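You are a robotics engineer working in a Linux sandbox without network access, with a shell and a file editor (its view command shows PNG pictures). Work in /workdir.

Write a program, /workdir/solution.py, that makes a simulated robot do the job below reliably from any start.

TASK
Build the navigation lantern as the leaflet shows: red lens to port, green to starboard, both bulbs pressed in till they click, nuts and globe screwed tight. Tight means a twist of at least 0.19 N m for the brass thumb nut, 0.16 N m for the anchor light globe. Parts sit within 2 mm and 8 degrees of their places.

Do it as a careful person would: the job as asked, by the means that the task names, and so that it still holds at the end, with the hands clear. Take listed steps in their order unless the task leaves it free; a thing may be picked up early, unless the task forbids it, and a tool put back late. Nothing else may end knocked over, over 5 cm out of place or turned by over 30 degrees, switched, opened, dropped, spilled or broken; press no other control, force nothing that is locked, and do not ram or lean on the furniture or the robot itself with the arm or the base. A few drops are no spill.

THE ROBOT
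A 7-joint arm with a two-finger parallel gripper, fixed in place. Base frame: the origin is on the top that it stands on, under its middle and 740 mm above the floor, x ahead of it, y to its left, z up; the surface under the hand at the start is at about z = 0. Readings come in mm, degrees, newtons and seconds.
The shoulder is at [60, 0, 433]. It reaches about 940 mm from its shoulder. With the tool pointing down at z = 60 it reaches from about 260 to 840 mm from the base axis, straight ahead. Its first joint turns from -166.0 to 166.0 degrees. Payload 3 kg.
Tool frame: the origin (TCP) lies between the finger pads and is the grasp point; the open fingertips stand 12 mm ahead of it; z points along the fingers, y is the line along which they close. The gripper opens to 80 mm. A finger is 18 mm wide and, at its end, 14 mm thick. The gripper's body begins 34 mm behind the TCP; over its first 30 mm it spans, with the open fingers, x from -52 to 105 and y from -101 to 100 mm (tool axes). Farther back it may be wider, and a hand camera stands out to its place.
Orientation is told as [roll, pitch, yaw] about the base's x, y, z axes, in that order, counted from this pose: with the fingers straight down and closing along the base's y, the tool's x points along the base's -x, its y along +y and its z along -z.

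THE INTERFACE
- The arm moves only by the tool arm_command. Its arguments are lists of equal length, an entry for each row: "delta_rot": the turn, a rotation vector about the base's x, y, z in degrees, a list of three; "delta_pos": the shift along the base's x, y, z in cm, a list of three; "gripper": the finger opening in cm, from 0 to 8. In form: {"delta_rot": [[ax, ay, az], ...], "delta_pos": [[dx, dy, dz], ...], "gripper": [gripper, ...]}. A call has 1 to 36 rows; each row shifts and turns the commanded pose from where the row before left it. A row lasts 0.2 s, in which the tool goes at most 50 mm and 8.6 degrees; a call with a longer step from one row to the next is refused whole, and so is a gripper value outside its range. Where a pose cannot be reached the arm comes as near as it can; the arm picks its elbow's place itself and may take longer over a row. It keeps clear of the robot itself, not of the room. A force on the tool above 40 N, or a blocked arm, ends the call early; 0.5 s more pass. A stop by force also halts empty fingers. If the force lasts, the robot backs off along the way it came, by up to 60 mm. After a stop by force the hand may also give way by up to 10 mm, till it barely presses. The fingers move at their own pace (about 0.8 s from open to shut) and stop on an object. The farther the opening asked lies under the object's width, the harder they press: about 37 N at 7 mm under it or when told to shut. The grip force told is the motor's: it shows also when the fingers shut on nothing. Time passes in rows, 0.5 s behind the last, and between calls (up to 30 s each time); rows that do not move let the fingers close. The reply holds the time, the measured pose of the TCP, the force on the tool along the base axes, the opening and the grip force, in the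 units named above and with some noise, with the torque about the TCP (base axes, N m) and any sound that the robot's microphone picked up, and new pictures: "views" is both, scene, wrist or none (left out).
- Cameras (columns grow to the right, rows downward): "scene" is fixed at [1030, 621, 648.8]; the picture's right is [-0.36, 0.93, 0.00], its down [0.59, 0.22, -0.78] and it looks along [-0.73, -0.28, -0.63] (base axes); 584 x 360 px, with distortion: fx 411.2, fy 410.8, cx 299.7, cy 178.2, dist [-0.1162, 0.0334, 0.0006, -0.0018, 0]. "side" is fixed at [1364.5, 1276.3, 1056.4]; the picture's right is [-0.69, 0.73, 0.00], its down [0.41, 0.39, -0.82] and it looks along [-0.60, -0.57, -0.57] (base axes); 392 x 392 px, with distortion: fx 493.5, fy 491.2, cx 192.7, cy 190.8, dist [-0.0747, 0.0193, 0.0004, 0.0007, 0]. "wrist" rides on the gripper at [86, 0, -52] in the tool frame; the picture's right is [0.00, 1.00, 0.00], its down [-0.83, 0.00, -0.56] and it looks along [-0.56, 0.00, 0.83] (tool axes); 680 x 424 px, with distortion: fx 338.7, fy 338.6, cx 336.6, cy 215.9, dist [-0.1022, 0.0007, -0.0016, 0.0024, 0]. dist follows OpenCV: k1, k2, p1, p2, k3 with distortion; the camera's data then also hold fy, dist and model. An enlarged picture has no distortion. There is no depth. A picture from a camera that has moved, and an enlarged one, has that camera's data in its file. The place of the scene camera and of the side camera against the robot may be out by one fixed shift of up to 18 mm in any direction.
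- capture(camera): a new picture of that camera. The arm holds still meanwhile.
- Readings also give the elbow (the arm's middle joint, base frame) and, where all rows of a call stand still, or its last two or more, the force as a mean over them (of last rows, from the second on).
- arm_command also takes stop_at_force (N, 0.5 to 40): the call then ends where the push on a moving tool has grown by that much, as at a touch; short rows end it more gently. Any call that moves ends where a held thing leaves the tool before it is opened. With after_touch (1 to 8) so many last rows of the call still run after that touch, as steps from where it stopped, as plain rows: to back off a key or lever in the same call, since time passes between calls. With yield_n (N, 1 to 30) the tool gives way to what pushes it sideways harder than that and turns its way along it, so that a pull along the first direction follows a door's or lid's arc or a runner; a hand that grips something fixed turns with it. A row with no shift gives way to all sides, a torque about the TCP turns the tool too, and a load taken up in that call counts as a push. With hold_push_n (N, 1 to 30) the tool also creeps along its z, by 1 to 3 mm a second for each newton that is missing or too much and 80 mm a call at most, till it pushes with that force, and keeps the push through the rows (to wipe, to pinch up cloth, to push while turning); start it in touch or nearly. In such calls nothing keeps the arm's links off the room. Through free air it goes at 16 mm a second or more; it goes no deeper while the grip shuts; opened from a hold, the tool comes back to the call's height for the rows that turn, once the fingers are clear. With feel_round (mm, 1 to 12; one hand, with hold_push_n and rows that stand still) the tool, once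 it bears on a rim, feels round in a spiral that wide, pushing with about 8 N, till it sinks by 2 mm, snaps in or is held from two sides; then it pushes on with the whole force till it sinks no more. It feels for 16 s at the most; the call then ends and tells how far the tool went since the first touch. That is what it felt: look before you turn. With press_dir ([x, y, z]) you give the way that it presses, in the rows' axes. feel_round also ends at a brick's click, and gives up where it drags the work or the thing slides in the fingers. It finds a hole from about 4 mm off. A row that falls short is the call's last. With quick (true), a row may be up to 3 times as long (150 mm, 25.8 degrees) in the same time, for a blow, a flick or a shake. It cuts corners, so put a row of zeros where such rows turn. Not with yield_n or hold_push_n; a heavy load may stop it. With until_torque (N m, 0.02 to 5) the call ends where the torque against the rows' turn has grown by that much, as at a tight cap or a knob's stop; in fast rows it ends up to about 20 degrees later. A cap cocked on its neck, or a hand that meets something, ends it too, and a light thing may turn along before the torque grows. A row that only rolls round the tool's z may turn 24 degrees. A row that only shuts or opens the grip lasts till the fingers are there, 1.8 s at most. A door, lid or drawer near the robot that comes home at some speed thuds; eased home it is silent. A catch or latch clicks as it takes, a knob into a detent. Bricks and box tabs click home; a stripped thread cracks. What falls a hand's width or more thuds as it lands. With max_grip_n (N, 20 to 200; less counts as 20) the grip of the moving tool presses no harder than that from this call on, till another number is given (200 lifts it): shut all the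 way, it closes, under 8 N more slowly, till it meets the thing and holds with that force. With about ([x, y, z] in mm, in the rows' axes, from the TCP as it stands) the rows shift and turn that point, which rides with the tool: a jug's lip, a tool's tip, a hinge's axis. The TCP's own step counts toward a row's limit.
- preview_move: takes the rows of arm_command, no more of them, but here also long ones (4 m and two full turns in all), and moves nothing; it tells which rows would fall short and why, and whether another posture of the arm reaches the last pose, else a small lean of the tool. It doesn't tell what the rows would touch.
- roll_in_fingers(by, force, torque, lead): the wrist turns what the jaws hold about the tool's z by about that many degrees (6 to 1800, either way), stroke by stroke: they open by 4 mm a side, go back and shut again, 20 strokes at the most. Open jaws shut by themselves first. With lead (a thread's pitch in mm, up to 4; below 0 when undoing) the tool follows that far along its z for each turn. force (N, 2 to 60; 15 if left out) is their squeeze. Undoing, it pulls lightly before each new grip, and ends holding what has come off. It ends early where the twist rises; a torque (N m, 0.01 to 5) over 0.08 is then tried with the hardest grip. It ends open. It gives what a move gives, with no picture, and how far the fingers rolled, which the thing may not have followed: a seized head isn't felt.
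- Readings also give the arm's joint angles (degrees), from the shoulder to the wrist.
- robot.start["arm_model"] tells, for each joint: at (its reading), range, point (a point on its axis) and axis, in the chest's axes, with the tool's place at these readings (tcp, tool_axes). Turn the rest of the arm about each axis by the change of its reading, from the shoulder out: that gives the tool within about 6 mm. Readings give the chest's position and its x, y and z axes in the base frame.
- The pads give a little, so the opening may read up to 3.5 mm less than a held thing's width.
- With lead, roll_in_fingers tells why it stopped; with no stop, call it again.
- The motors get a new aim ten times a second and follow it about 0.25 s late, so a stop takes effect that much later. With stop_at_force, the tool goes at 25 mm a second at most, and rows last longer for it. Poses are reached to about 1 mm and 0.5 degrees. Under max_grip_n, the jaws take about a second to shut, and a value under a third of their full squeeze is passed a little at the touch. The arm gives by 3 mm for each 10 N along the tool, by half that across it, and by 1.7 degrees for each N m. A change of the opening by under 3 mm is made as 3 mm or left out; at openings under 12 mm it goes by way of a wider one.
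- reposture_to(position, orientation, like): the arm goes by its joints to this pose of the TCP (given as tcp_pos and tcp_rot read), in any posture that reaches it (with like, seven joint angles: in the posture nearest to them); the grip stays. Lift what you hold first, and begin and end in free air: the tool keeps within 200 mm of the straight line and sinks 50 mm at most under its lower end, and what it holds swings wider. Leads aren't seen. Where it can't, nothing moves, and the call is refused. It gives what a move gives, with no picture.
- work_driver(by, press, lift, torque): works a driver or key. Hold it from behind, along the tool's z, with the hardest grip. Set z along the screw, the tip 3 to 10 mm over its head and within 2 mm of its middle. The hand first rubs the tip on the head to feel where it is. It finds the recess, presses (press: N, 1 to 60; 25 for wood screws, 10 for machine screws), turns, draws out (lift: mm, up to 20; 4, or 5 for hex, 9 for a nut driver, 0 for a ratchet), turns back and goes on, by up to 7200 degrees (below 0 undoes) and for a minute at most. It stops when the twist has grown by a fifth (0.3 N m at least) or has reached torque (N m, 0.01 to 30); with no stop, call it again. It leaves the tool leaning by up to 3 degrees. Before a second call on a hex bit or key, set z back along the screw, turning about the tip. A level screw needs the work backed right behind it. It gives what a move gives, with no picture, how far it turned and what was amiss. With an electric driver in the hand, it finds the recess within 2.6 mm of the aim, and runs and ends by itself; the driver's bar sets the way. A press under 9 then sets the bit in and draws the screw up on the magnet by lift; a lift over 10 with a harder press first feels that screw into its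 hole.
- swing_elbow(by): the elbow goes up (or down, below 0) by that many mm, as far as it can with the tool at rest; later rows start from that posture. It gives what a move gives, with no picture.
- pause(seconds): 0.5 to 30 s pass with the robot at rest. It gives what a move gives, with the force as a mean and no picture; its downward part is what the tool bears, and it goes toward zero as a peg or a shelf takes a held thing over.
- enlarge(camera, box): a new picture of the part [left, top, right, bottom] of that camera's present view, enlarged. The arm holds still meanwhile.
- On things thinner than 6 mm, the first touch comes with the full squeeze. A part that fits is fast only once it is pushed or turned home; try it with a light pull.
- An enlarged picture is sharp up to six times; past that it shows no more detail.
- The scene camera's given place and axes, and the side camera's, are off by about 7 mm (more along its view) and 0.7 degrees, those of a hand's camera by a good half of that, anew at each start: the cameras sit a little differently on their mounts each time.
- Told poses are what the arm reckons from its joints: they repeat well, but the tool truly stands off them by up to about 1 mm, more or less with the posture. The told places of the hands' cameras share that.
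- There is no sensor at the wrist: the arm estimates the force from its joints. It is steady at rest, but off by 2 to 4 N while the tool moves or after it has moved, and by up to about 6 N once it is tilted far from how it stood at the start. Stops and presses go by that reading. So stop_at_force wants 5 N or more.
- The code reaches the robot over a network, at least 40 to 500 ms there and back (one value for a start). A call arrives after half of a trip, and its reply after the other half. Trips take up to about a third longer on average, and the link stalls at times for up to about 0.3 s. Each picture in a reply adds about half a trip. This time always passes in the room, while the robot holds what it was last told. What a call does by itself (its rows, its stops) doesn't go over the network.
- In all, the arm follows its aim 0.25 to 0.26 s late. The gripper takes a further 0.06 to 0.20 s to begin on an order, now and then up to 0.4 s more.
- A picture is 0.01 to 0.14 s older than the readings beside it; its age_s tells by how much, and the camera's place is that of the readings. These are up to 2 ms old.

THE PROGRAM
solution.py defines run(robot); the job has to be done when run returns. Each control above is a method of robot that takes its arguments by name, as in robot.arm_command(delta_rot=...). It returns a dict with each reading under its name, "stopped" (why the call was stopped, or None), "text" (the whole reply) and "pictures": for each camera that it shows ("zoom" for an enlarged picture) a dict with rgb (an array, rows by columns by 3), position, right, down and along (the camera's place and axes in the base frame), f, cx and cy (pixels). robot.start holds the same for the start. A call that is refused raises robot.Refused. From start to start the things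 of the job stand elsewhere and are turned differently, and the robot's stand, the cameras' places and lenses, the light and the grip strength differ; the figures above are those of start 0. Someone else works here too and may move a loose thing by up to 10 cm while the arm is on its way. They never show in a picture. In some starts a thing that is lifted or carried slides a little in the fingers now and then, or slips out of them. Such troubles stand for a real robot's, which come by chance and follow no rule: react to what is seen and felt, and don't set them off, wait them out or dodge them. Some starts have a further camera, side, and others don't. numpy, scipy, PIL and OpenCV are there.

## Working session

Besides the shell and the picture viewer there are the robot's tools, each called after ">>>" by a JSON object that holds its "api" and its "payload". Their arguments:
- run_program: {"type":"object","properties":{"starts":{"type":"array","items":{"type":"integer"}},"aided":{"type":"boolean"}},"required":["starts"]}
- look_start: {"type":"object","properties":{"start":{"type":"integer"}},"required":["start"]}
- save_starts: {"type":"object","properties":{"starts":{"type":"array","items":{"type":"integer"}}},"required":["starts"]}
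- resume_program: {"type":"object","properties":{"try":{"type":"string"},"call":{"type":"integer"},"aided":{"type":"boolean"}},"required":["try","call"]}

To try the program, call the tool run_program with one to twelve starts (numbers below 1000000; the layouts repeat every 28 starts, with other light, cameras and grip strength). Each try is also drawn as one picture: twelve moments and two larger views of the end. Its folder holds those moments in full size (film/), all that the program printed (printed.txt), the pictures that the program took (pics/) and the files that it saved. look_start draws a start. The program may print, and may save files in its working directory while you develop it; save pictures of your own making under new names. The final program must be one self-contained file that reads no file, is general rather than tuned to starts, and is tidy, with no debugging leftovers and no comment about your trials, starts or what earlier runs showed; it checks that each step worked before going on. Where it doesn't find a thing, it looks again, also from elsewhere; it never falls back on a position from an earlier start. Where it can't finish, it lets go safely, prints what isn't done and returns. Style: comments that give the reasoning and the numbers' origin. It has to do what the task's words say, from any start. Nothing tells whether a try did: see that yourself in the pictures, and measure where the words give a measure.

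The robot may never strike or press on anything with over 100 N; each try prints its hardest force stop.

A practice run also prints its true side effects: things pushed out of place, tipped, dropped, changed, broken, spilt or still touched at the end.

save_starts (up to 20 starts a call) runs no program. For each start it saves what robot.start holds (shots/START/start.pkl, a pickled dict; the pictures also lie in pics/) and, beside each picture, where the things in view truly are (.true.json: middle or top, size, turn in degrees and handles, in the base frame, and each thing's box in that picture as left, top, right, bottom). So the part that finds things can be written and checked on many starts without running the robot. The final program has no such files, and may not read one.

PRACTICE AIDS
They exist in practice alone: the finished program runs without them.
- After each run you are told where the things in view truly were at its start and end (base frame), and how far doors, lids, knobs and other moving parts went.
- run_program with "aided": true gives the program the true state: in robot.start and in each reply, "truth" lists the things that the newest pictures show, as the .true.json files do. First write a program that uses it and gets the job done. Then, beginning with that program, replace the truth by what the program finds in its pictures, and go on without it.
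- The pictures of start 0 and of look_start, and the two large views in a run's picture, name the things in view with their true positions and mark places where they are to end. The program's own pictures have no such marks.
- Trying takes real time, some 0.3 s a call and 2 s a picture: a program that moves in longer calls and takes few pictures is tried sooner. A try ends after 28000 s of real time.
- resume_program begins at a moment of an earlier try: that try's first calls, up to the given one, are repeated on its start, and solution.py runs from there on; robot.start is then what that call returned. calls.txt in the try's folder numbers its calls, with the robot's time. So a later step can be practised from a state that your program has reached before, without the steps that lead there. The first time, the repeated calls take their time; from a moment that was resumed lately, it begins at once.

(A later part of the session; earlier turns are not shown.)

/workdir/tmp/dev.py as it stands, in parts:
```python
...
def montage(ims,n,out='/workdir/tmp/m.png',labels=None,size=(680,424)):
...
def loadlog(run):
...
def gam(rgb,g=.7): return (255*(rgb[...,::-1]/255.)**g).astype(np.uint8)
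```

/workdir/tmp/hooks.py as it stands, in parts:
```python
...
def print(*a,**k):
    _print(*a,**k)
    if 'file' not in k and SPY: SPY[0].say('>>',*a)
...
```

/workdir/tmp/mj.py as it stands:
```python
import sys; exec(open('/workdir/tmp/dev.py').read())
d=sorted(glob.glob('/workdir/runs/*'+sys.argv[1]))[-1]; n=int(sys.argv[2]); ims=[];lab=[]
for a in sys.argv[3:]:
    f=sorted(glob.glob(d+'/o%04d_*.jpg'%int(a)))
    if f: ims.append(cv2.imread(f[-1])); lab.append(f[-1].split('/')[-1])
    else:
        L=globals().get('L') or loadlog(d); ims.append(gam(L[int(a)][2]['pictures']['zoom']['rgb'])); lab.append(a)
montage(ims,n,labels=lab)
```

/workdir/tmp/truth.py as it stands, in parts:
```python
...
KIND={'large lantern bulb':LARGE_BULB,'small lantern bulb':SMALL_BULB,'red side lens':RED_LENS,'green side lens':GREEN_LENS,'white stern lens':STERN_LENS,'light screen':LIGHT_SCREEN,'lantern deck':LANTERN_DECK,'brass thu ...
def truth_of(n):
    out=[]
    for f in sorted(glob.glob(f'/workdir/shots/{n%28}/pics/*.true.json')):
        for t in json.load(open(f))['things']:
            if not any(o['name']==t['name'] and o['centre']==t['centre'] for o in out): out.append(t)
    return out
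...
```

View /workdir/tmp/m.png

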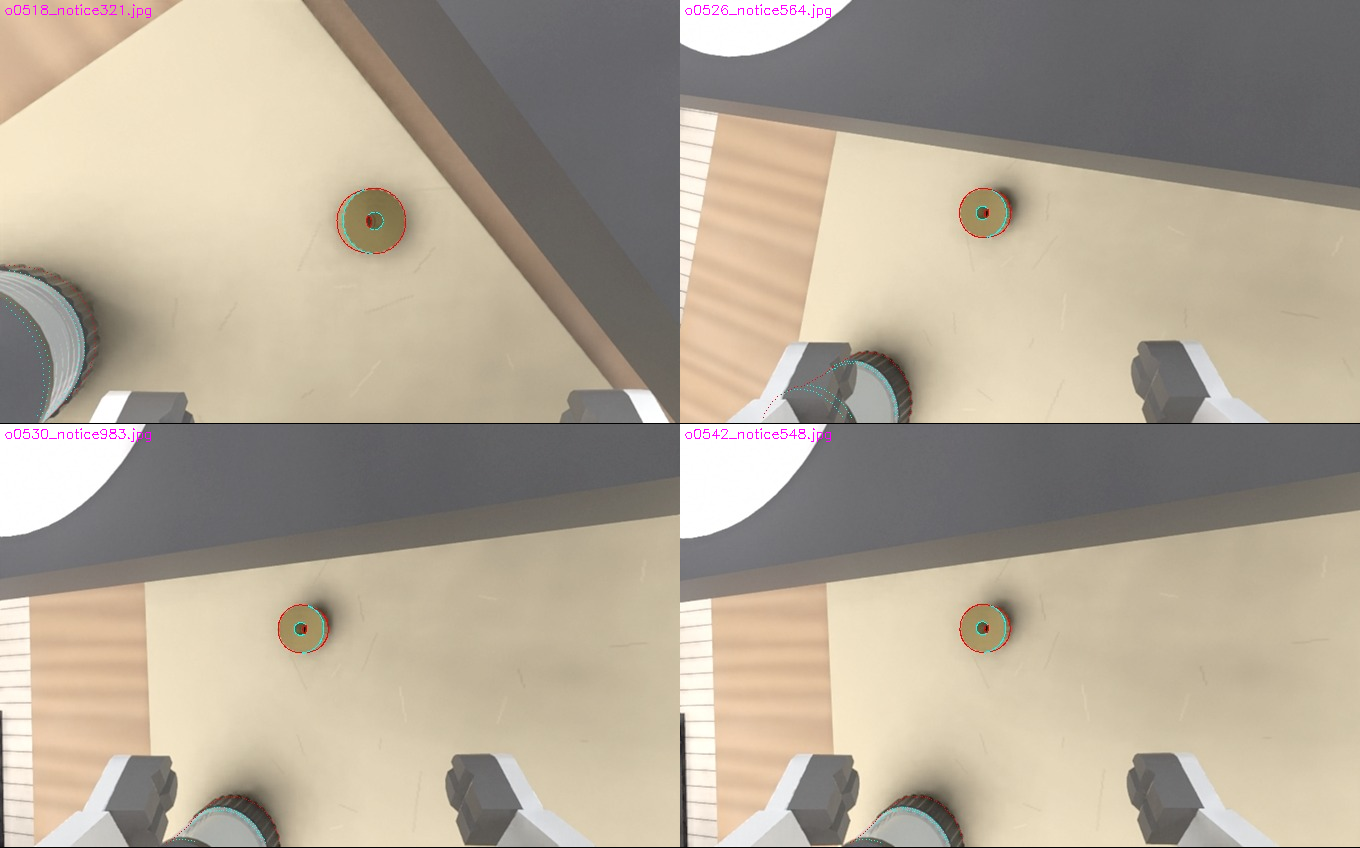

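```bash
cd /workdir && n=$(grep "STATE 4" runs/029_start3/trace.txt | awk '{print $NF}'); W=200 ./trc 029_start3 $n 99999 | grep -v pause | cut -c1-190 | head -36; cat tmp/pv.py | head -40; cat tmp/plan1.py
```

```text
196 LOOK [221,139,473,296]
   # sits screen 0.97 [ 0.2 -0.2  0.7  0.   0.4  0.1]
   # DONE 3 set the starboard screen in t331 real 508
   # STATE 4 call 196
197 {n: 1,d: [0.0,0.0,15.0],g: 80.0} -> t333 p[307.4,-234.4,145.1] r[-0.1,0.0,75.0] F[0.5,0.7,-2.3] w80.0 g0.0  
198 JUMP -> t336 p[205.0,128.3,126.3] r[19.9,34.0,75.0] F[0.7,2.8,0.3] w80.0 g0.1  
200 LOOK [68,52,568,364]
   # notice 0.1s [] gone []
201 JUMP -> t340 p[212.7,118.8,125.0] r[-20.0,33.7,-30.1] F[-1.9,-0.2,-0.5] w80.0 g0.1  
203 LOOK [94,60,621,388]
   # notice 0.5s ['red lens r0 [164.2,102.5,31.1] s1.3'] gone ['red lens']
   # plan 0.3s red lens cost 10.9 final False w4 o16 T0 tilt 45>45 to [400.4,115.9,9.0] r0
204 {n: 7,d: [0.0,0.0,210.0],g: 80.0} -> t345 p[212.1,117.9,335.1] r[-19.8,33.6,-29.9] F[-0.3,-0.6,-1.8] w80.0 g0.0  
205 JUMP -> t346 p[179.6,91.4,330.0] r[0.2,45.0,-2.7] F[-0.1,-0.2,-1.6] w80.0 g0.0  
206 {n: 8,d: [0.0,0.0,-225.0],g: 80.0} -> t349 p[179.2,91.5,103.8] r[0.1,45.3,-2.9] F[-1.0,-1.0,0.1] w80.0 g0.0  
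208 LOOK [159,172,563,424]
   # notice 0.4s ['red lens r0 [164.2,102.6,31.6] s2.2'] gone ['red lens']
209 {n: 1,d: [0.0,0.0,0.0],g: 16.5} -> t353 p[179.3,91.5,104.1] r[0.1,45.1,-2.9] F[-1.1,-1.1,0.1] w16.1 g0.1  
210 {n: 14,d: [0.1,0.1,-59.5],r: [-0.1,-0.0,0.3],g: 16.5,stop_at_force: 8} -> t356 p[180.2,91.5,44.9] r[0.1,45.1,-2.9] F[-0.6,0.0,0.7] w16.1 g0.1  
211 {n: 1,d: [0.0,0.0,0.0],g: 0.0,max_grip_n: 30} -> t357 p[180.1,91.5,44.9] r[0.1,45.1,-2.9] F[-0.7,0.1,0.8] w5.3 g26.8  
212 {n: 4,d: [0.0,0.0,60.0],g: 0.0} -> t359 p[179.6,91.3,104.6] r[0.1,45.2,-2.9] F[-1.7,-0.1,-2.2] w4.3 g27.6  
214 LOOK [164,161,586,424]
   # inhand red lens 0.93 [ -0.7  -0.4   4.7  -2.3 -44.9   1. ] w 4.3 SLID
   # >> Trouble: no place to put the red lens down
215 {n: 4,d: [0.0,0.0,60.0],g: 0.0} -> t363 p[179.6,91.1,165.0] r[0.1,45.1,-2.9] F[1.1,-0.8,-2.1] w4.3 g27.4  
217 LOOK [0,0,680,424]
   # notice 0.1s [] gone []
219 LOOK [178,181,567,424]
   # inhand red lens 1.00 [ 0.2  0.  -0.1 -0.  -0.   0. ] w 4.3 
   # >> Trouble: no place to put the red lens down
220 {n: 4,d: [0.0,0.0,60.0],r: [-3.0,4.0,-0.0],g: 0.0} -> t368 p[179.8,91.3,225.1] r[-5.3,48.9,-6.6] F[-0.2,0.1,-2.6] w4.3 g27.1  
222 LOOK [0,0,680,424]
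   # notice 0.1s [] gone []
224 LOOK [179,179,572,424]
   # inhand red lens 1.00 [ 0.2  0.  -0.1 -0.  -0.1  0.1] w 4.3 
   # >> Trouble: no place to put the red lens down
def pv(robot):
    import re
    a=Arm(robot); c=a.chain; out=[]
    for b in (-30,0,35):
        u=turn(Z,b)@X
        for name,R0 in (('cam38',turn(Y,38)@FINGERS_DOWN),('cam20',turn(Y,20)@FINGERS_DOWN),('box20',turn(Y,20)@turn(Z,180)@FINGERS_DOWN),('side30',turn(Y,30)@turn(Z,90)@FINGERS_DOWN)):
            R=turn(Z,b)@R0; P=lambda r,z:pose(np.array([60,0,z])+r*u,R)
            T=P(300,250); q,room=c.solve(T)
            if room[0]<0: print(b,name,'no ik'); continue
            a.jump(T,q[0]); s=''
            for z in (20,50,80,110,140,170):
                poses=[P(300,z)]+[P(r,z) for r in range(240,69,-5)]
                st=list(zip([a.aim]+poses,poses))
                r=robot.preview_move(delta_pos=[((y-x)[:3,3]/10).tolist() for x,y in st],delta_rot=[[0,0,0]]*len(st),gripper=[3.7]*len(st))
                t=r.get('would fall short') or ''; m=re.search(r'rows? (\d+)',t)
                if not m: s+=' z%d ok'%z; continue
                T=poses[int(m.group(1))-1]; H=carry(T,BODY); rr=np.hypot(H[:,0]-60,H[:,1]); k=rr.argmin()
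                s+=' z%d:r%.0f>(%.0f,%.0f)%s'%(z,np.hypot(T[0,3]-60,T[1,3]),rr[k],H[k,2],'' if 'body' in t else 'J'); out.append((T,t))
            print(b,name,s)
    print(out[0][1][:300]); pickle.dump(out,open('pv.pkl','wb'))
exec(open('/workdir/tmp/dev.py').read()); exec(open('/workdir/tmp/truth.py').read())
for n in [int(a) for a in sys.argv[1:]]:
    s=pickle.load(open(f'/workdir/shots/{n}/start.pkl','rb')); chain=Chain(s)
    foot,parts=true_world(truth_of(n)); parts=[list(p)+[False] for p in parts]; st=statics(foot); out=[]; t0=time.time()
    for i,kind in enumerate(ORDER):
        c=[p for p in parts if p[0] is kind and not p[2]]
        if not c: out.append(kind.name+':missing'); continue
        p=c[0]; g=Ground(foot,st+[carry(o[1],o[0].shape.triangles) for o in parts if o is not p]); seats=seats_for(kind,foot,i)
        txt=''
        for _ in range(4):
            m=choose_carry(chain,g,foot,kind,p[1],seats) or choose_carry(chain,g,foot,kind,p[1],seats,list_picks(chain,g,kind,p[1],(-15,15,-30,30,-45,45)))
            if m is None: txt+='FAIL%s'%carry(inv(foot)@p[1],kind.shape.middle).round(); break
            ta=angle((p[1]@m.grasp)[:3,2],-Z); tb=angle((m.target@m.grasp)[:3,2],-Z)
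            if m.cost>(8 if m.final else 13) or (not m.final and (m.touch or m.cost>6) and not("bulb" in kind.name and _==0)): txt+='(%d>%d w%d%s a%d c%.0f)'%(round(ta),round(tb),m.width,'T'*int(m.touch),np.linalg.norm(rotvec(inv(m.reach)@m.grasp)),m.cost)
            p[1]=m.target
            if m.final: break
        p[1]=seats[0]; p[2]=True
        if txt: out.append(kind.name+txt)
    print(n,'%.0fs'%(time.time()-t0),' '.join(out),flush=True)
```

```bash
cd /workdir && python tmp/mj.py 029_start3 2 203 208 214 219
```

```text
(no output)
```

View /workdir/tmp/m.png

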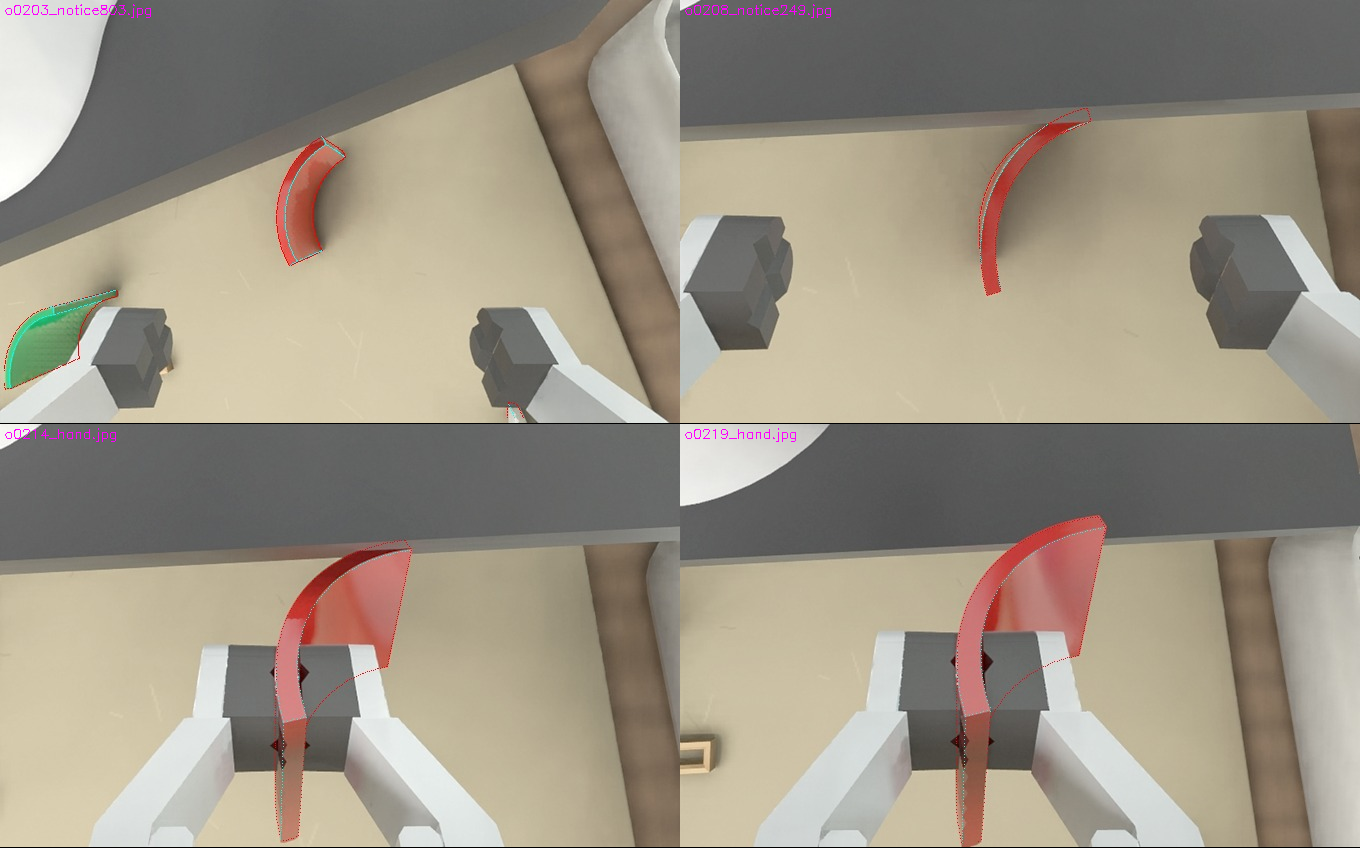

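```bash
cd /workdir && cat tmp/st.py | head -30; cat > tmp/q1.py <<'E'
exec(open('/workdir/tmp/dev.py').read())
L=loadlog('/workdir/runs/029_start2')
for n in (410,419,430,440,450,460,470,475,477,480,483,484,485,487,488,496,498,501,502,503,506,507):
    if L[n][2] and 'joint angles' in L[n][2]: print(n,L[n][2]['joint angles'],L[n][2]['elbow'])
E
python tmp/q1.py
```

```text
exec(open('/workdir/tmp/dev.py').read()); exec(open('/workdir/tmp/truth.py').read())
class R_: pass
def rundir(run): return sorted(glob.glob('/workdir/runs/*'+run))[-1]
def state(run,k):
    st=pickle.load(open(rundir(run)+'/state%02d.pkl'%k,'rb')); r=R_(); r.start=st['start']; b=Job(r); K={k.name:k for k in KINDS}
    b.mount,b.foot,b.khaki,b.on_tool=[st[k] for k in('mount','foot','khaki','on_tool')]; b.leaflet=leaflet_room(3),st['leaf']
    b.loose,b.mounted=[[Part(K[n],T,None,s) for n,T,s in st[x]] for x in('loose','mounted')]
    return b
def view_at(b,L,i):
    b.arm.note([e[2] for e in L[:i] if e[2] and 'width' in e[2]][-1]); return b.seen(L[i][2]['pictures']['zoom'])
def recal(run):
    b=state(run,1); L=loadlog(run); V=[view_at(b,L,i) for i,e in enumerate(L[:20]) if e[0]=='enlarge'][1:5]
    b.foot=pose(b.foot[:3,3],turn(Z,heading(b.foot[:3,0]))); b.calibrate(V,5); b.calibrate(V,4,True); return b,L,V
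410 [61.7, 25.8, 0.3, 134.4, -0.2, 19.8, 84.2] [160.1, 186.9, 682.1]
419 [60.2, 29.5, 1.5, 133.7, 1.5, 16.2, 82.9] [170.9, 199.1, 667.1]
430 [62.3, 30.3, -0.3, 133.3, -0.1, 16.3, 77.1] [167.0, 204.1, 663.9]
440 [12.9, 43.0, 42.8, 128.1, -59.9, 32.5, -133.9] [300.9, 113.0, 623.3]
450 [62.1, 25.4, -0.1, 134.6, 0.4, 19.9, 91.5] [159.0, 186.0, 683.1]
460 [17.7, 39.8, 38.0, 129.0, -55.1, 28.7, -94.9] [284.9, 125.0, 634.0]
470 [58.4, 25.6, 3.0, 134.5, -4.2, 20.0, -174.7] [166.8, 181.9, 682.7]
475 [58.5, 30.4, 2.8, 133.0, -5.3, 16.8, -173.9] [177.0, 199.0, 663.9]
477 [110.4, 42.8, -42.1, 128.1, 59.8, 31.9, 49.2] [21.1, 262.1, 623.0]
480 [116.0, 46.8, -47.7, 127.5, 65.9, 36.3, 90.5] [-3.0, 268.2, 609.0]
483 [117.0, 47.6, -48.7, 127.4, 66.7, 37.3, 93.6] [-6.8, 269.1, 606.1]
484 [117.0, 47.6, -48.6, 127.3, 66.6, 37.2, 93.3] [-6.8, 269.1, 606.1]
485 [116.7, 39.2, -44.4, 133.1, 86.5, 20.8, 74.5] [2.2, 244.9, 641.1]
487 [118.8, 34.1, -46.1, 135.5, 92.1, 17.2, 68.1] [3.9, 224.9, 663.0]
488 [62.2, 23.1, -0.2, 135.1, 0.1, 21.8, 106.9] [153.0, 177.0, 690.9]
496 [66.0, 30.3, -3.2, 133.0, 5.5, 16.8, 103.0] [158.0, 209.1, 664.0]
498 [15.5, 41.2, 40.2, 128.4, -57.0, 30.7, -109.9] [292.2, 120.1, 629.0]
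501 [10.1, 44.8, 45.6, 127.8, -62.9, 34.7, -149.6] [309.0, 104.1, 617.0]
502 [10.1, 44.8, 45.6, 127.8, -62.9, 34.6, -149.5] [309.0, 104.1, 617.0]
503 [6.9, 41.1, 49.8, 129.8, -58.8, 36.2, -152.0] [299.2, 91.9, 636.0]
506 [1.1, 36.0, 57.2, 132.0, -52.0, 39.1, -156.3] [281.1, 74.1, 662.1]
507 [58.0, 20.9, 3.5, 135.6, -2.8, 23.4, -191.2] [156.1, 164.1, 699.0]
```

```bash
cd /workdir && cat > tmp/q2.py <<'E'
exec(open('/workdir/tmp/dev.py').read())
import re
ims=[];lab=[]
for run in ('029_start4','029_start6'):
    L=loadlog('/workdir/runs/'+run); n=0; got=[]
    for l in open('/workdir/runs/'+run+'/trace.txt'):
        if l[0].isdigit(): n=int(l.split()[0])
        elif re.search(r"notice.*\['(red|green|stern) lens r0 [^']*'\] gone",l): got.append(n)
    print(run,got)
    for n in got[:6:2]: 
        ims.append(gam(L[n][2]['pictures']['zoom']['rgb'])); lab.append(run+' %d'%n)
montage(ims,2,labels=lab)
E
python tmp/q2.py; cat tmp/dev.py | head -40; cat tmp/truth.py | head -50
```

```text
029_start4 [172, 175, 202, 205, 234, 237]
029_start6 [180, 210, 213, 240, 243]
import pickle,sys,glob,time
for f in sorted(glob.glob('/workdir/src/[0-8]*.py')): exec(compile(open(f).read(),f,'exec'))
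np.set_printoptions(precision=2,suppress=True,linewidth=170)
def overlay(view,items,gam=0.6,up=1):
    im=(255*(view.rgb/255.)**gam).astype(np.uint8)[...,::-1].copy()
    if up>1: im=cv2.resize(im,None,fx=up,fy=up,interpolation=cv2.INTER_CUBIC)
    for shape,Tc in items:
        try: P,al,rim=visible_edges(view,shape,Tc,count=500)
        except Exception as e: print(e); continue
        uv=(view.pixels(carry(Tc,P))+.5)*up-.5
        for (u,v),r in zip(uv,rim): im[min(int(round(v)),im.shape[0]-1),min(int(round(u)),im.shape[1]-1)]=(0,0,255) if r else (255,255,0)
    return im
def montage(ims,n,out='/workdir/tmp/m.png',labels=None,size=(680,424)):
    cs=[]
    for i,im in enumerate(ims):
        s=min(size[0]/im.shape[1],size[1]/im.shape[0])
        if abs(s-1)>.01: im=cv2.resize(im,(int(im.shape[1]*s),int(im.shape[0]*s)),interpolation=cv2.INTER_AREA if s<1 else cv2.INTER_CUBIC)
        c=np.zeros((size[1],size[0],3),np.uint8); c[:im.shape[0],:im.shape[1]]=im[:size[1],:size[0]]
        if labels: cv2.putText(c,str(labels[i]),(4,14),0,0.45,(255,0,255),1)
        cs.append(c)
    while len(cs)%n: cs.append(np.zeros_like(cs[0]))
    cv2.imwrite(out,np.vstack([np.hstack(cs[i:i+n]) for i in range(0,len(cs),n)]))
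def loadlog(run):
    import os
    if not os.path.exists(run): run=sorted(glob.glob('/workdir/runs/*'+run+'*'))[-1]
    out=[]
    with open(run+'/log.pkl','rb') as f:
        while True:
            try: e=pickle.load(f)
            except Exception: break
            if e[2] and e[0]!='start':
                for v in e[2].get('pictures',{}).values(): v['rgb']=cv2.imdecode(v['rgb'],1)
            out.append(e)
    return out
def gam(rgb,g=.7): return (255*(rgb[...,::-1]/255.)**g).astype(np.uint8)
import json, glob
KIND={'large lantern bulb':LARGE_BULB,'small lantern bulb':SMALL_BULB,'red side lens':RED_LENS,'green side lens':GREEN_LENS,'white stern lens':STERN_LENS,'light screen':LIGHT_SCREEN,'lantern deck':LANTERN_DECK,'brass thumb nut':THUMB_NUT,'anchor light globe':ANCHOR_GLOBE}
def truth_of(n):
    out=[]
    for f in sorted(glob.glob(f'/workdir/shots/{n%28}/pics/*.true.json')):
        for t in json.load(open(f))['things']:
            if not any(o['name']==t['name'] and o['centre']==t['centre'] for o in out): out.append(t)
    return out
def true_pose(t):
    k=KIND[t['name']]; x,y,z=t['centre']; lv=9 if t['foot_top_z'][0]>4 else 0
    if t['tilt']>60:
        if 'bulb' in t['name']: return k.resting(1,x,y,9,t['yaw']-90)
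        return k.resting(1,x,y,lv,t['yaw'])
    return k.resting(0,x,y,lv,t['yaw']+(90 if 'deck' in t['name'] else 0))
def true_world(things):
    f=[t for t in things if t['name']=='lantern foot']
    if f: foot=pose([*f[0]['centre'][:2],0],turn(Z,f[0]['yaw']+90))
    else: f=[t for t in things if t['name']=='lantern deck']; foot=pose([*f[0]['centre'][:2],0],turn(Z,f[0]['yaw']+90))@pose([-49,200,0])
    l=[t for t in things if t['name']=='lantern leaflet']
    true_world.leaf=pose([*l[0]['centre'][:2],0],turn(Z,l[0]['yaw']+90))@pose([-96.5,0,0]) if l else foot@pose([172,0,0])
    return foot,[(KIND[t['name']],true_pose(t)) for t in things if t['name'] in KIND]
def statics(foot):
    return [carry(foot,f.triangles) for f in (BOARD_BLOCK,PLATE_BLOCK,FOOT,SOCKET,POSTS,PEDESTAL,HOLDERS,BASKET)]+[STAND.triangles,carry(true_world.leaf,leaflet_room(2).triangles)]
def seats_for(kind,foot,i=0):
    spin=lambda T:[T@pose(R=turn(Z,a)) for a in range(0,360,15)]
    S={LARGE_BULB:spin(pose([0,0,FLOOR])),SMALL_BULB:spin(pose([0,0,DECK_TOP])),LIGHT_SCREEN:[SLOTS[1+i%2]],RED_LENS:[pose([0,0,FLOOR],turn(Z,SECTOR/2))],GREEN_LENS:[pose([0,0,FLOOR],turn(Z,-SECTOR/2))],STERN_LENS:[pose([0,0,FLOOR],turn(Z,180))],LANTERN_DECK:[pose([0,0,DECK_SEAT])],THUMB_NUT:spin(shifted(STUDS[i%3],[0,0,DECK_TOP])),ANCHOR_GLOBE:spin(pose([0,0,DECK_TOP]))}[kind]
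    return foot@np.array(S)
ORDER=[LARGE_BULB,LIGHT_SCREEN,LIGHT_SCREEN,RED_LENS,GREEN_LENS,STERN_LENS,LANTERN_DECK,THUMB_NUT,THUMB_NUT,THUMB_NUT,SMALL_BULB,ANCHOR_GLOBE]
```

View /workdir/tmp/m.png

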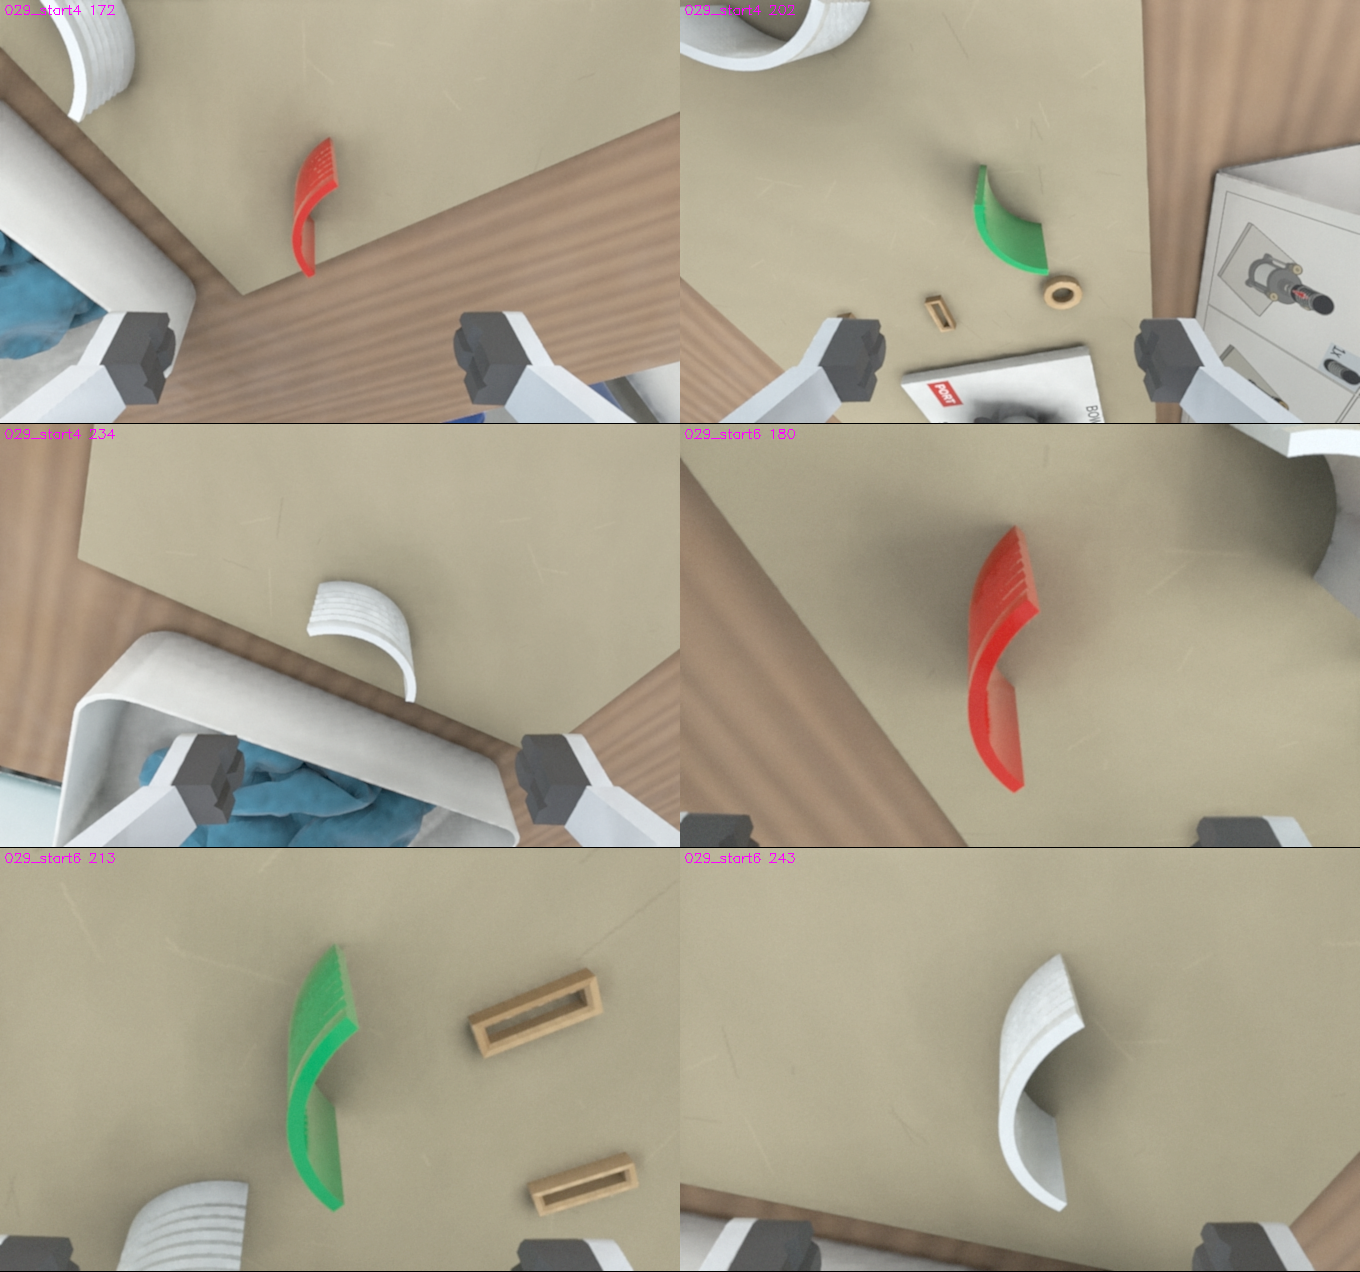

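```bash
cd /workdir && cat > tmp/q3.py <<'E'
exec(open('/workdir/tmp/dev.py').read()); exec(open('/workdir/tmp/truth.py').read())
for n in (6,):
    for t in truth_of(n):
        if 'globe' in t['name']: print(t)
for n in range(28):
    try: T=truth_of(n)
    except Exception: continue
    s=[]
    for t in T:
        if t['name'] in KIND:
            c=t['centre']; r=np.hypot(c[0]-60,c[1])
            if (t['tilt']>8 and 'bulb' not in t['name']) or (c[0]<215 and -170<c[1]<260): s.append('%s%s t%.0f'%(KIND[t['name']].name,np.round(c).astype(int).tolist(),t['tilt']))
    if s: print(n,'; '.join(s))
E
python tmp/q3.py; sed -n 1,177p src/38_see.py
```

```text
{'name': 'anchor light globe', 'centre': [73.0, 350.0, 37.0], 'size': [54.0, 54.0, 56.0], 'yaw': 3.0, 'tilt': 0, 'foot_top_z': [9.0, 65.0], 'box': [343, 103, 362, 127]}
0 deck[195, 231, 18] t0
2 nut[170, 83, 17] t0
3 screen[184, -152, 32] t0; red lens[164, 102, 32] t0; green lens[188, -70, 32] t0
4 deck[195, 231, 18] t0
5 small bulb[171, 155, 18] t90
6 deck[195, 231, 18] t0
7 green lens[489, 331, 28] t17; globe[208, -153, 37] t0
8 deck[195, 231, 18] t0
9 screen[627, 517, 6] t90; deck[195, 231, 18] t0
11 deck[195, 231, 18] t0
12 deck[195, 231, 18] t0
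13 nut[180, -59, 17] t0
14 deck[195, 231, 18] t0
15 deck[195, 231, 18] t0
16 red lens[578, 387, 12] t90; nut[203, -66, 17] t0
17 deck[195, 231, 18] t0
18 red lens[96, 736, 8] t90; nut[158, 222, 17] t0; nut[210, 129, 17] t0
20 deck[195, 231, 18] t0
21 small bulb[197, 180, 18] t90; globe[202, 62, 37] t0
22 nut[190, -73, 17] t0
23 nut[189, 77, 17] t0
24 deck[195, 231, 18] t0
26 green lens[119, 616, 12] t90
27 deck[195, 231, 18] t0
# ---------------------------------------------------------------------------------------------
# Finding things by their colours
# ---------------------------------------------------------------------------------------------

def ramp(v, zero, one):
    return np.clip((v - zero) / (one - zero), 0, 1)


def find_foot(view):
    """The likeliest pose of the foot in a view, and how well it fits: 1 is perfect.

    Seen from above it is a black disc on a white plate with a red and a green label, on khaki.
    """
    red, green, blue = np.log(view.smooth + 4).transpose(2, 0, 1)
    warm, cool = red - green, blue - green
    khaki = ramp(abs(warm - 0.08), 0.13, 0.07) * ramp(abs(cool + 0.22), 0.13, 0.07)
    white = ramp(abs(warm), 0.15, 0.08) * ramp(abs(cool), 0.16, 0.1) * ramp(green, 4.6, 5.0)
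    ticks = np.arange(-900, 900, 5.0)
    grid = np.stack(np.meshgrid(ticks, ticks), -1)

    def from_above(picture, z):
        q = carry(inv(view.camera), np.dstack([grid, np.full(grid.shape[:2], z)]))
        uv = view.pixels(q)
        return np.float32(view.sample(uv, picture) * (view.within(uv) & (q[..., 2] > 50)))

    maps = [from_above(white, PLATE_TOP), from_above(khaki, BOARD_TOP),
            from_above(ramp(green, 4.6, 4.2), RIM),
            from_above(ramp(warm, 0.25, 0.45) * ramp(cool, -0.35, -0.2), PLATE_TOP),
            from_above(ramp(warm, -0.1, -0.25) * ramp(cool, 0.05, -0.05), PLATE_TOP)]
    near = grid[150:211, 150:211]
    best = (0, None)
    for yaw in range(0, 360, 6):
        x, y = (near @ turn(Z, yaw)[:2, :2]).transpose(2, 0, 1)
        r, out = np.hypot(x, y), np.maximum(abs(x) - 85, abs(y) - 100)
        port, starboard = ((abs(x + 51) < 10) & (abs(y - side) < 21) for side in (75, -75))
        areas = [(out < 0) & (r > 60) & ~port & ~starboard, (out > 5) & (out < 30), r < 45,
                 port, starboard]
        score = np.mean([cv2.filter2D(m, -1, np.float32(a / a.sum())) for m, a in zip(maps, areas)], 0)
        if score.max() > best[0]:
            best = (score.max(), pose([*grid.reshape(-1, 2)[score.argmax()], 0], turn(Z, yaw)))
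    return best


def disc(radius):
    return cv2.getStructuringElement(cv2.MORPH_ELLIPSE, (2 * radius + 1,) * 2)


def grown(mask, by):
    return cv2.dilate(np.uint8(mask), disc(by))


# gain is the area explained less the area contradicted, purity the same as a share, and seen the
# share of the silhouette that is in sight.
Match = namedtuple("Match", "gain purity seen kind T")


class Scan:
    """A view laid flat over the table, a pixel to the millimetre, and sorted by colour.

    hiding are the shapes, with their poses, behind which nothing can be told. khaki is the board's
    colour, for a view that shows too little of it.
    """

    CORNER, SIZE, LEVEL = np.array([-380, -480]), (1040, 620), 25.0

    def __init__(self, view, foot, hiding, khaki=None):
        self.view, self.foot, self.eye = view, foot, carry(inv(foot), view.camera[:3, 3])
        y, x = np.indices(self.SIZE, np.float32) + self.CORNER[::-1, None, None]
        q = carry(inv(view.camera) @ foot, np.dstack([x, y, np.full(self.SIZE, self.LEVEL)]))
        uv = view.pixels(q)

        def behind(*things):
            return view.sample(uv, grown(np.max([view.mask(*t) for t in things], 0), 3)) > 0

        # Farther off, or at a flatter angle, a lens's wall is under two pixels thick.
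        far = np.linalg.norm(q, axis=2) > min(520, 2.2 * (self.eye[2] - self.LEVEL))
        self.open = view.within(uv, 4) & (q[..., 2] > 20) & ~far & ~behind(*hiding)
        self.open[[0, -1]] = self.open[:, [0, -1]] = False
        self.left = self.open.copy()  # what no known part explains yet
        colour = np.log(view.sample(uv) + 4)
        board = self.open & (level_at(x, y) == BOARD_TOP)
        self.khaki = np.median(colour[board], 0) if board.sum() > 8000 or khaki is None else khaki
        r, light, b = np.float32(colour - self.khaki).transpose(2, 0, 1)
        warm, cool = r - light, b - light
        # Against the board, shadows keep their hue, wood is 0.15 warmer, and grey is 0.3 bluer.
        red, green = ramp(warm, 0.35, 0.55), ramp(warm, -0.18, -0.32) * ramp(cool, 0.1, 0)
        grey = (1 - red) * (1 - green)
        black = ramp(light, -0.7, -1.0) * ramp(b - r, -0.02, 0.08) * grey
        pale = np.maximum(ramp(b - r, 0.08, 0.18), ramp(light, 0.15, 0.3)) * (grey - black)
        # A bulb's yellow dots look like the board: close them.
        pale = np.minimum(cv2.morphologyEx(pale, cv2.MORPH_CLOSE, disc(3)), grey - black)
        brass = ramp(cool, -0.18, -0.3) * ramp(abs(warm - 0.1), 0.25, 0.18) * ramp(light, 0, -0.2)
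        self.colours = dict(red=red, green=green, black=black, pale=pale, brass=brass)
        labels, plate = behind((LABELS, foot)), behind((PLATE_BLOCK, foot))
        self.blind = dict(red=labels, green=labels, pale=plate, brass=behind((HOLDERS, foot)))

    def flat(self, points):
        """Where points in the foot's frame fall in the scan."""
        ray = points - self.eye
        stretch = (self.LEVEL - self.eye[2]) / np.minimum(ray[..., 2:], -20)
        return self.eye[:2] + ray[..., :2] * stretch - self.CORNER

    def stencil(self, shape, T, border=7):
        """The silhouette of a shape at pose T, and its corner in the scan."""
        uv = self.flat(carry(inv(self.foot) @ T, shape.triangles))
        corner = np.floor(uv.min((0, 1))).astype(int) - border
        out = np.zeros((np.ceil(uv.max((0, 1))).astype(int) + border + 1 - corner)[::-1], np.uint8)
        a, b = uv[:, 1] - uv[:, 0], uv[:, 2] - uv[:, 0]
        for triangle in np.int32((uv[a[:, 0] * b[:, 1] > a[:, 1] * b[:, 0]] - corner) * 8):
            cv2.fillConvexPoly(out, triangle, 1, shift=3)
        return out, corner

    def window(self, corner, shape):
        """The index of a rectangle of the scan; beyond the scan its border repeats."""
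        return np.ix_(*((corner[1 - i] + np.arange(shape[i])).clip(0, self.SIZE[i] - 1)
                        for i in (0, 1)))

    def evidence(self, kind, within):
        """Where this kind's colours could be seen, and where they are."""
        told = np.float32(within & ~self.blind.get(kind.colours[0], np.False_))
        return told, np.float32(sum(self.colours[c] for c in kind.colours)) * told

    def match(self, kind, T, slide=0, evidence=None):
        """Slides a part's silhouette to where it covers most of its colour and little else."""
        inside, corner = self.stencil(kind.shape, T)
        band = grown(inside, 6) - grown(inside, 2)
        told, own = (m[self.window(corner - slide, np.add(inside.shape, 2 * slide))]
                     for m in evidence or self.evidence(kind, self.open))
        seen, hit, spill = (cv2.matchTemplate(m, np.float32(k), cv2.TM_CCORR)
                            for m, k in ((told, inside), (own, inside), (own, band)))
        gain = 2 * hit - seen - spill
        at = np.unravel_index(gain.argmax(), gain.shape)
        shrink = (self.eye[2] - carry(T, kind.shape.middle)[2]) / (self.eye[2] - self.LEVEL)
        return Match(gain[at], hit[at] / (seen[at] + spill[at] + 1), seen[at] / inside.sum(), kind,
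                     shifted(T, self.foot[:3, :2] @ np.subtract(at[::-1], slide) * shrink))

    def sharpness(self, match):
        """Pixels to the millimetre on a matched part, less by the share that is hidden."""
        middle = carry(inv(self.view.camera) @ match.T, match.kind.shape.middle)
        return match.seen * self.view.f[0] / np.linalg.norm(middle)

    def explain(self, kind, T):
        inside, corner = self.stencil(kind.shape, T)
        self.left[self.window(corner, inside.shape)] &= grown(inside, 3) == 0

    def patches(self):
        """The largest coloured patch that is left and could be a part, again and again."""
        some = sum(m * ~self.blind.get(c, np.False_) for c, m in self.colours.items())
        for _ in range(20):
            _, labels, stats, _ = cv2.connectedComponentsWithStats(
                np.uint8(cv2.GaussianBlur(some * self.left, (0, 0), 1.2) > 0.55))
            area = stats[:, cv2.CC_STAT_AREA]
            # From a nut's third to the deck with a neighbour; the background is larger.
            area = np.where((area > 130) & (area < 25000), area, 0)
            if not area.any():
                return
            yield labels == area.argmax()

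    def guesses(self, patch):
        """The parts, in each way that they can rest, that would best explain a patch."""
        rows, columns = np.nonzero(patch)
        ray = np.r_[columns.mean() + self.CORNER[0], rows.mean() + self.CORNER[1], self.LEVEL] - self.eye
        slide = int(max(np.ptp(rows), np.ptp(columns)) / 3) + 12
        found = []
        for kind in KINDS:
            if self.colours[kind.colours[0]][patch].sum() < max(50, 0.15 * len(rows)):
                continue
            evidence = self.evidence(kind, self.left)
            for rest in range(len(kind.rests)):
                height = carry(kind.resting(rest, 0, 0, BOARD_TOP, 0), kind.shape.middle)[2]
                x, y, _ = self.eye + ray * (height - self.eye[2]) / ray[2]
                round_ = kind.turned and abs(kind.rests[rest][2, 2]) > 0.5
                ring = [self.match(kind, self.foot @ kind.resting(rest, x, y, level_at(x, y), yaw),
                                   slide, evidence) for yaw in range(0, 360, 360 if round_ else 12)]
                found += [m for i, m in enumerate(ring)
                          if m.gain >= max(ring[i - 1].gain, ring[(i + 1) % len(ring)].gain)]
        return sorted((m for m in found if m.purity > 0.4 and m.seen > 0.35), key=lambda m: -m.gain)
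```

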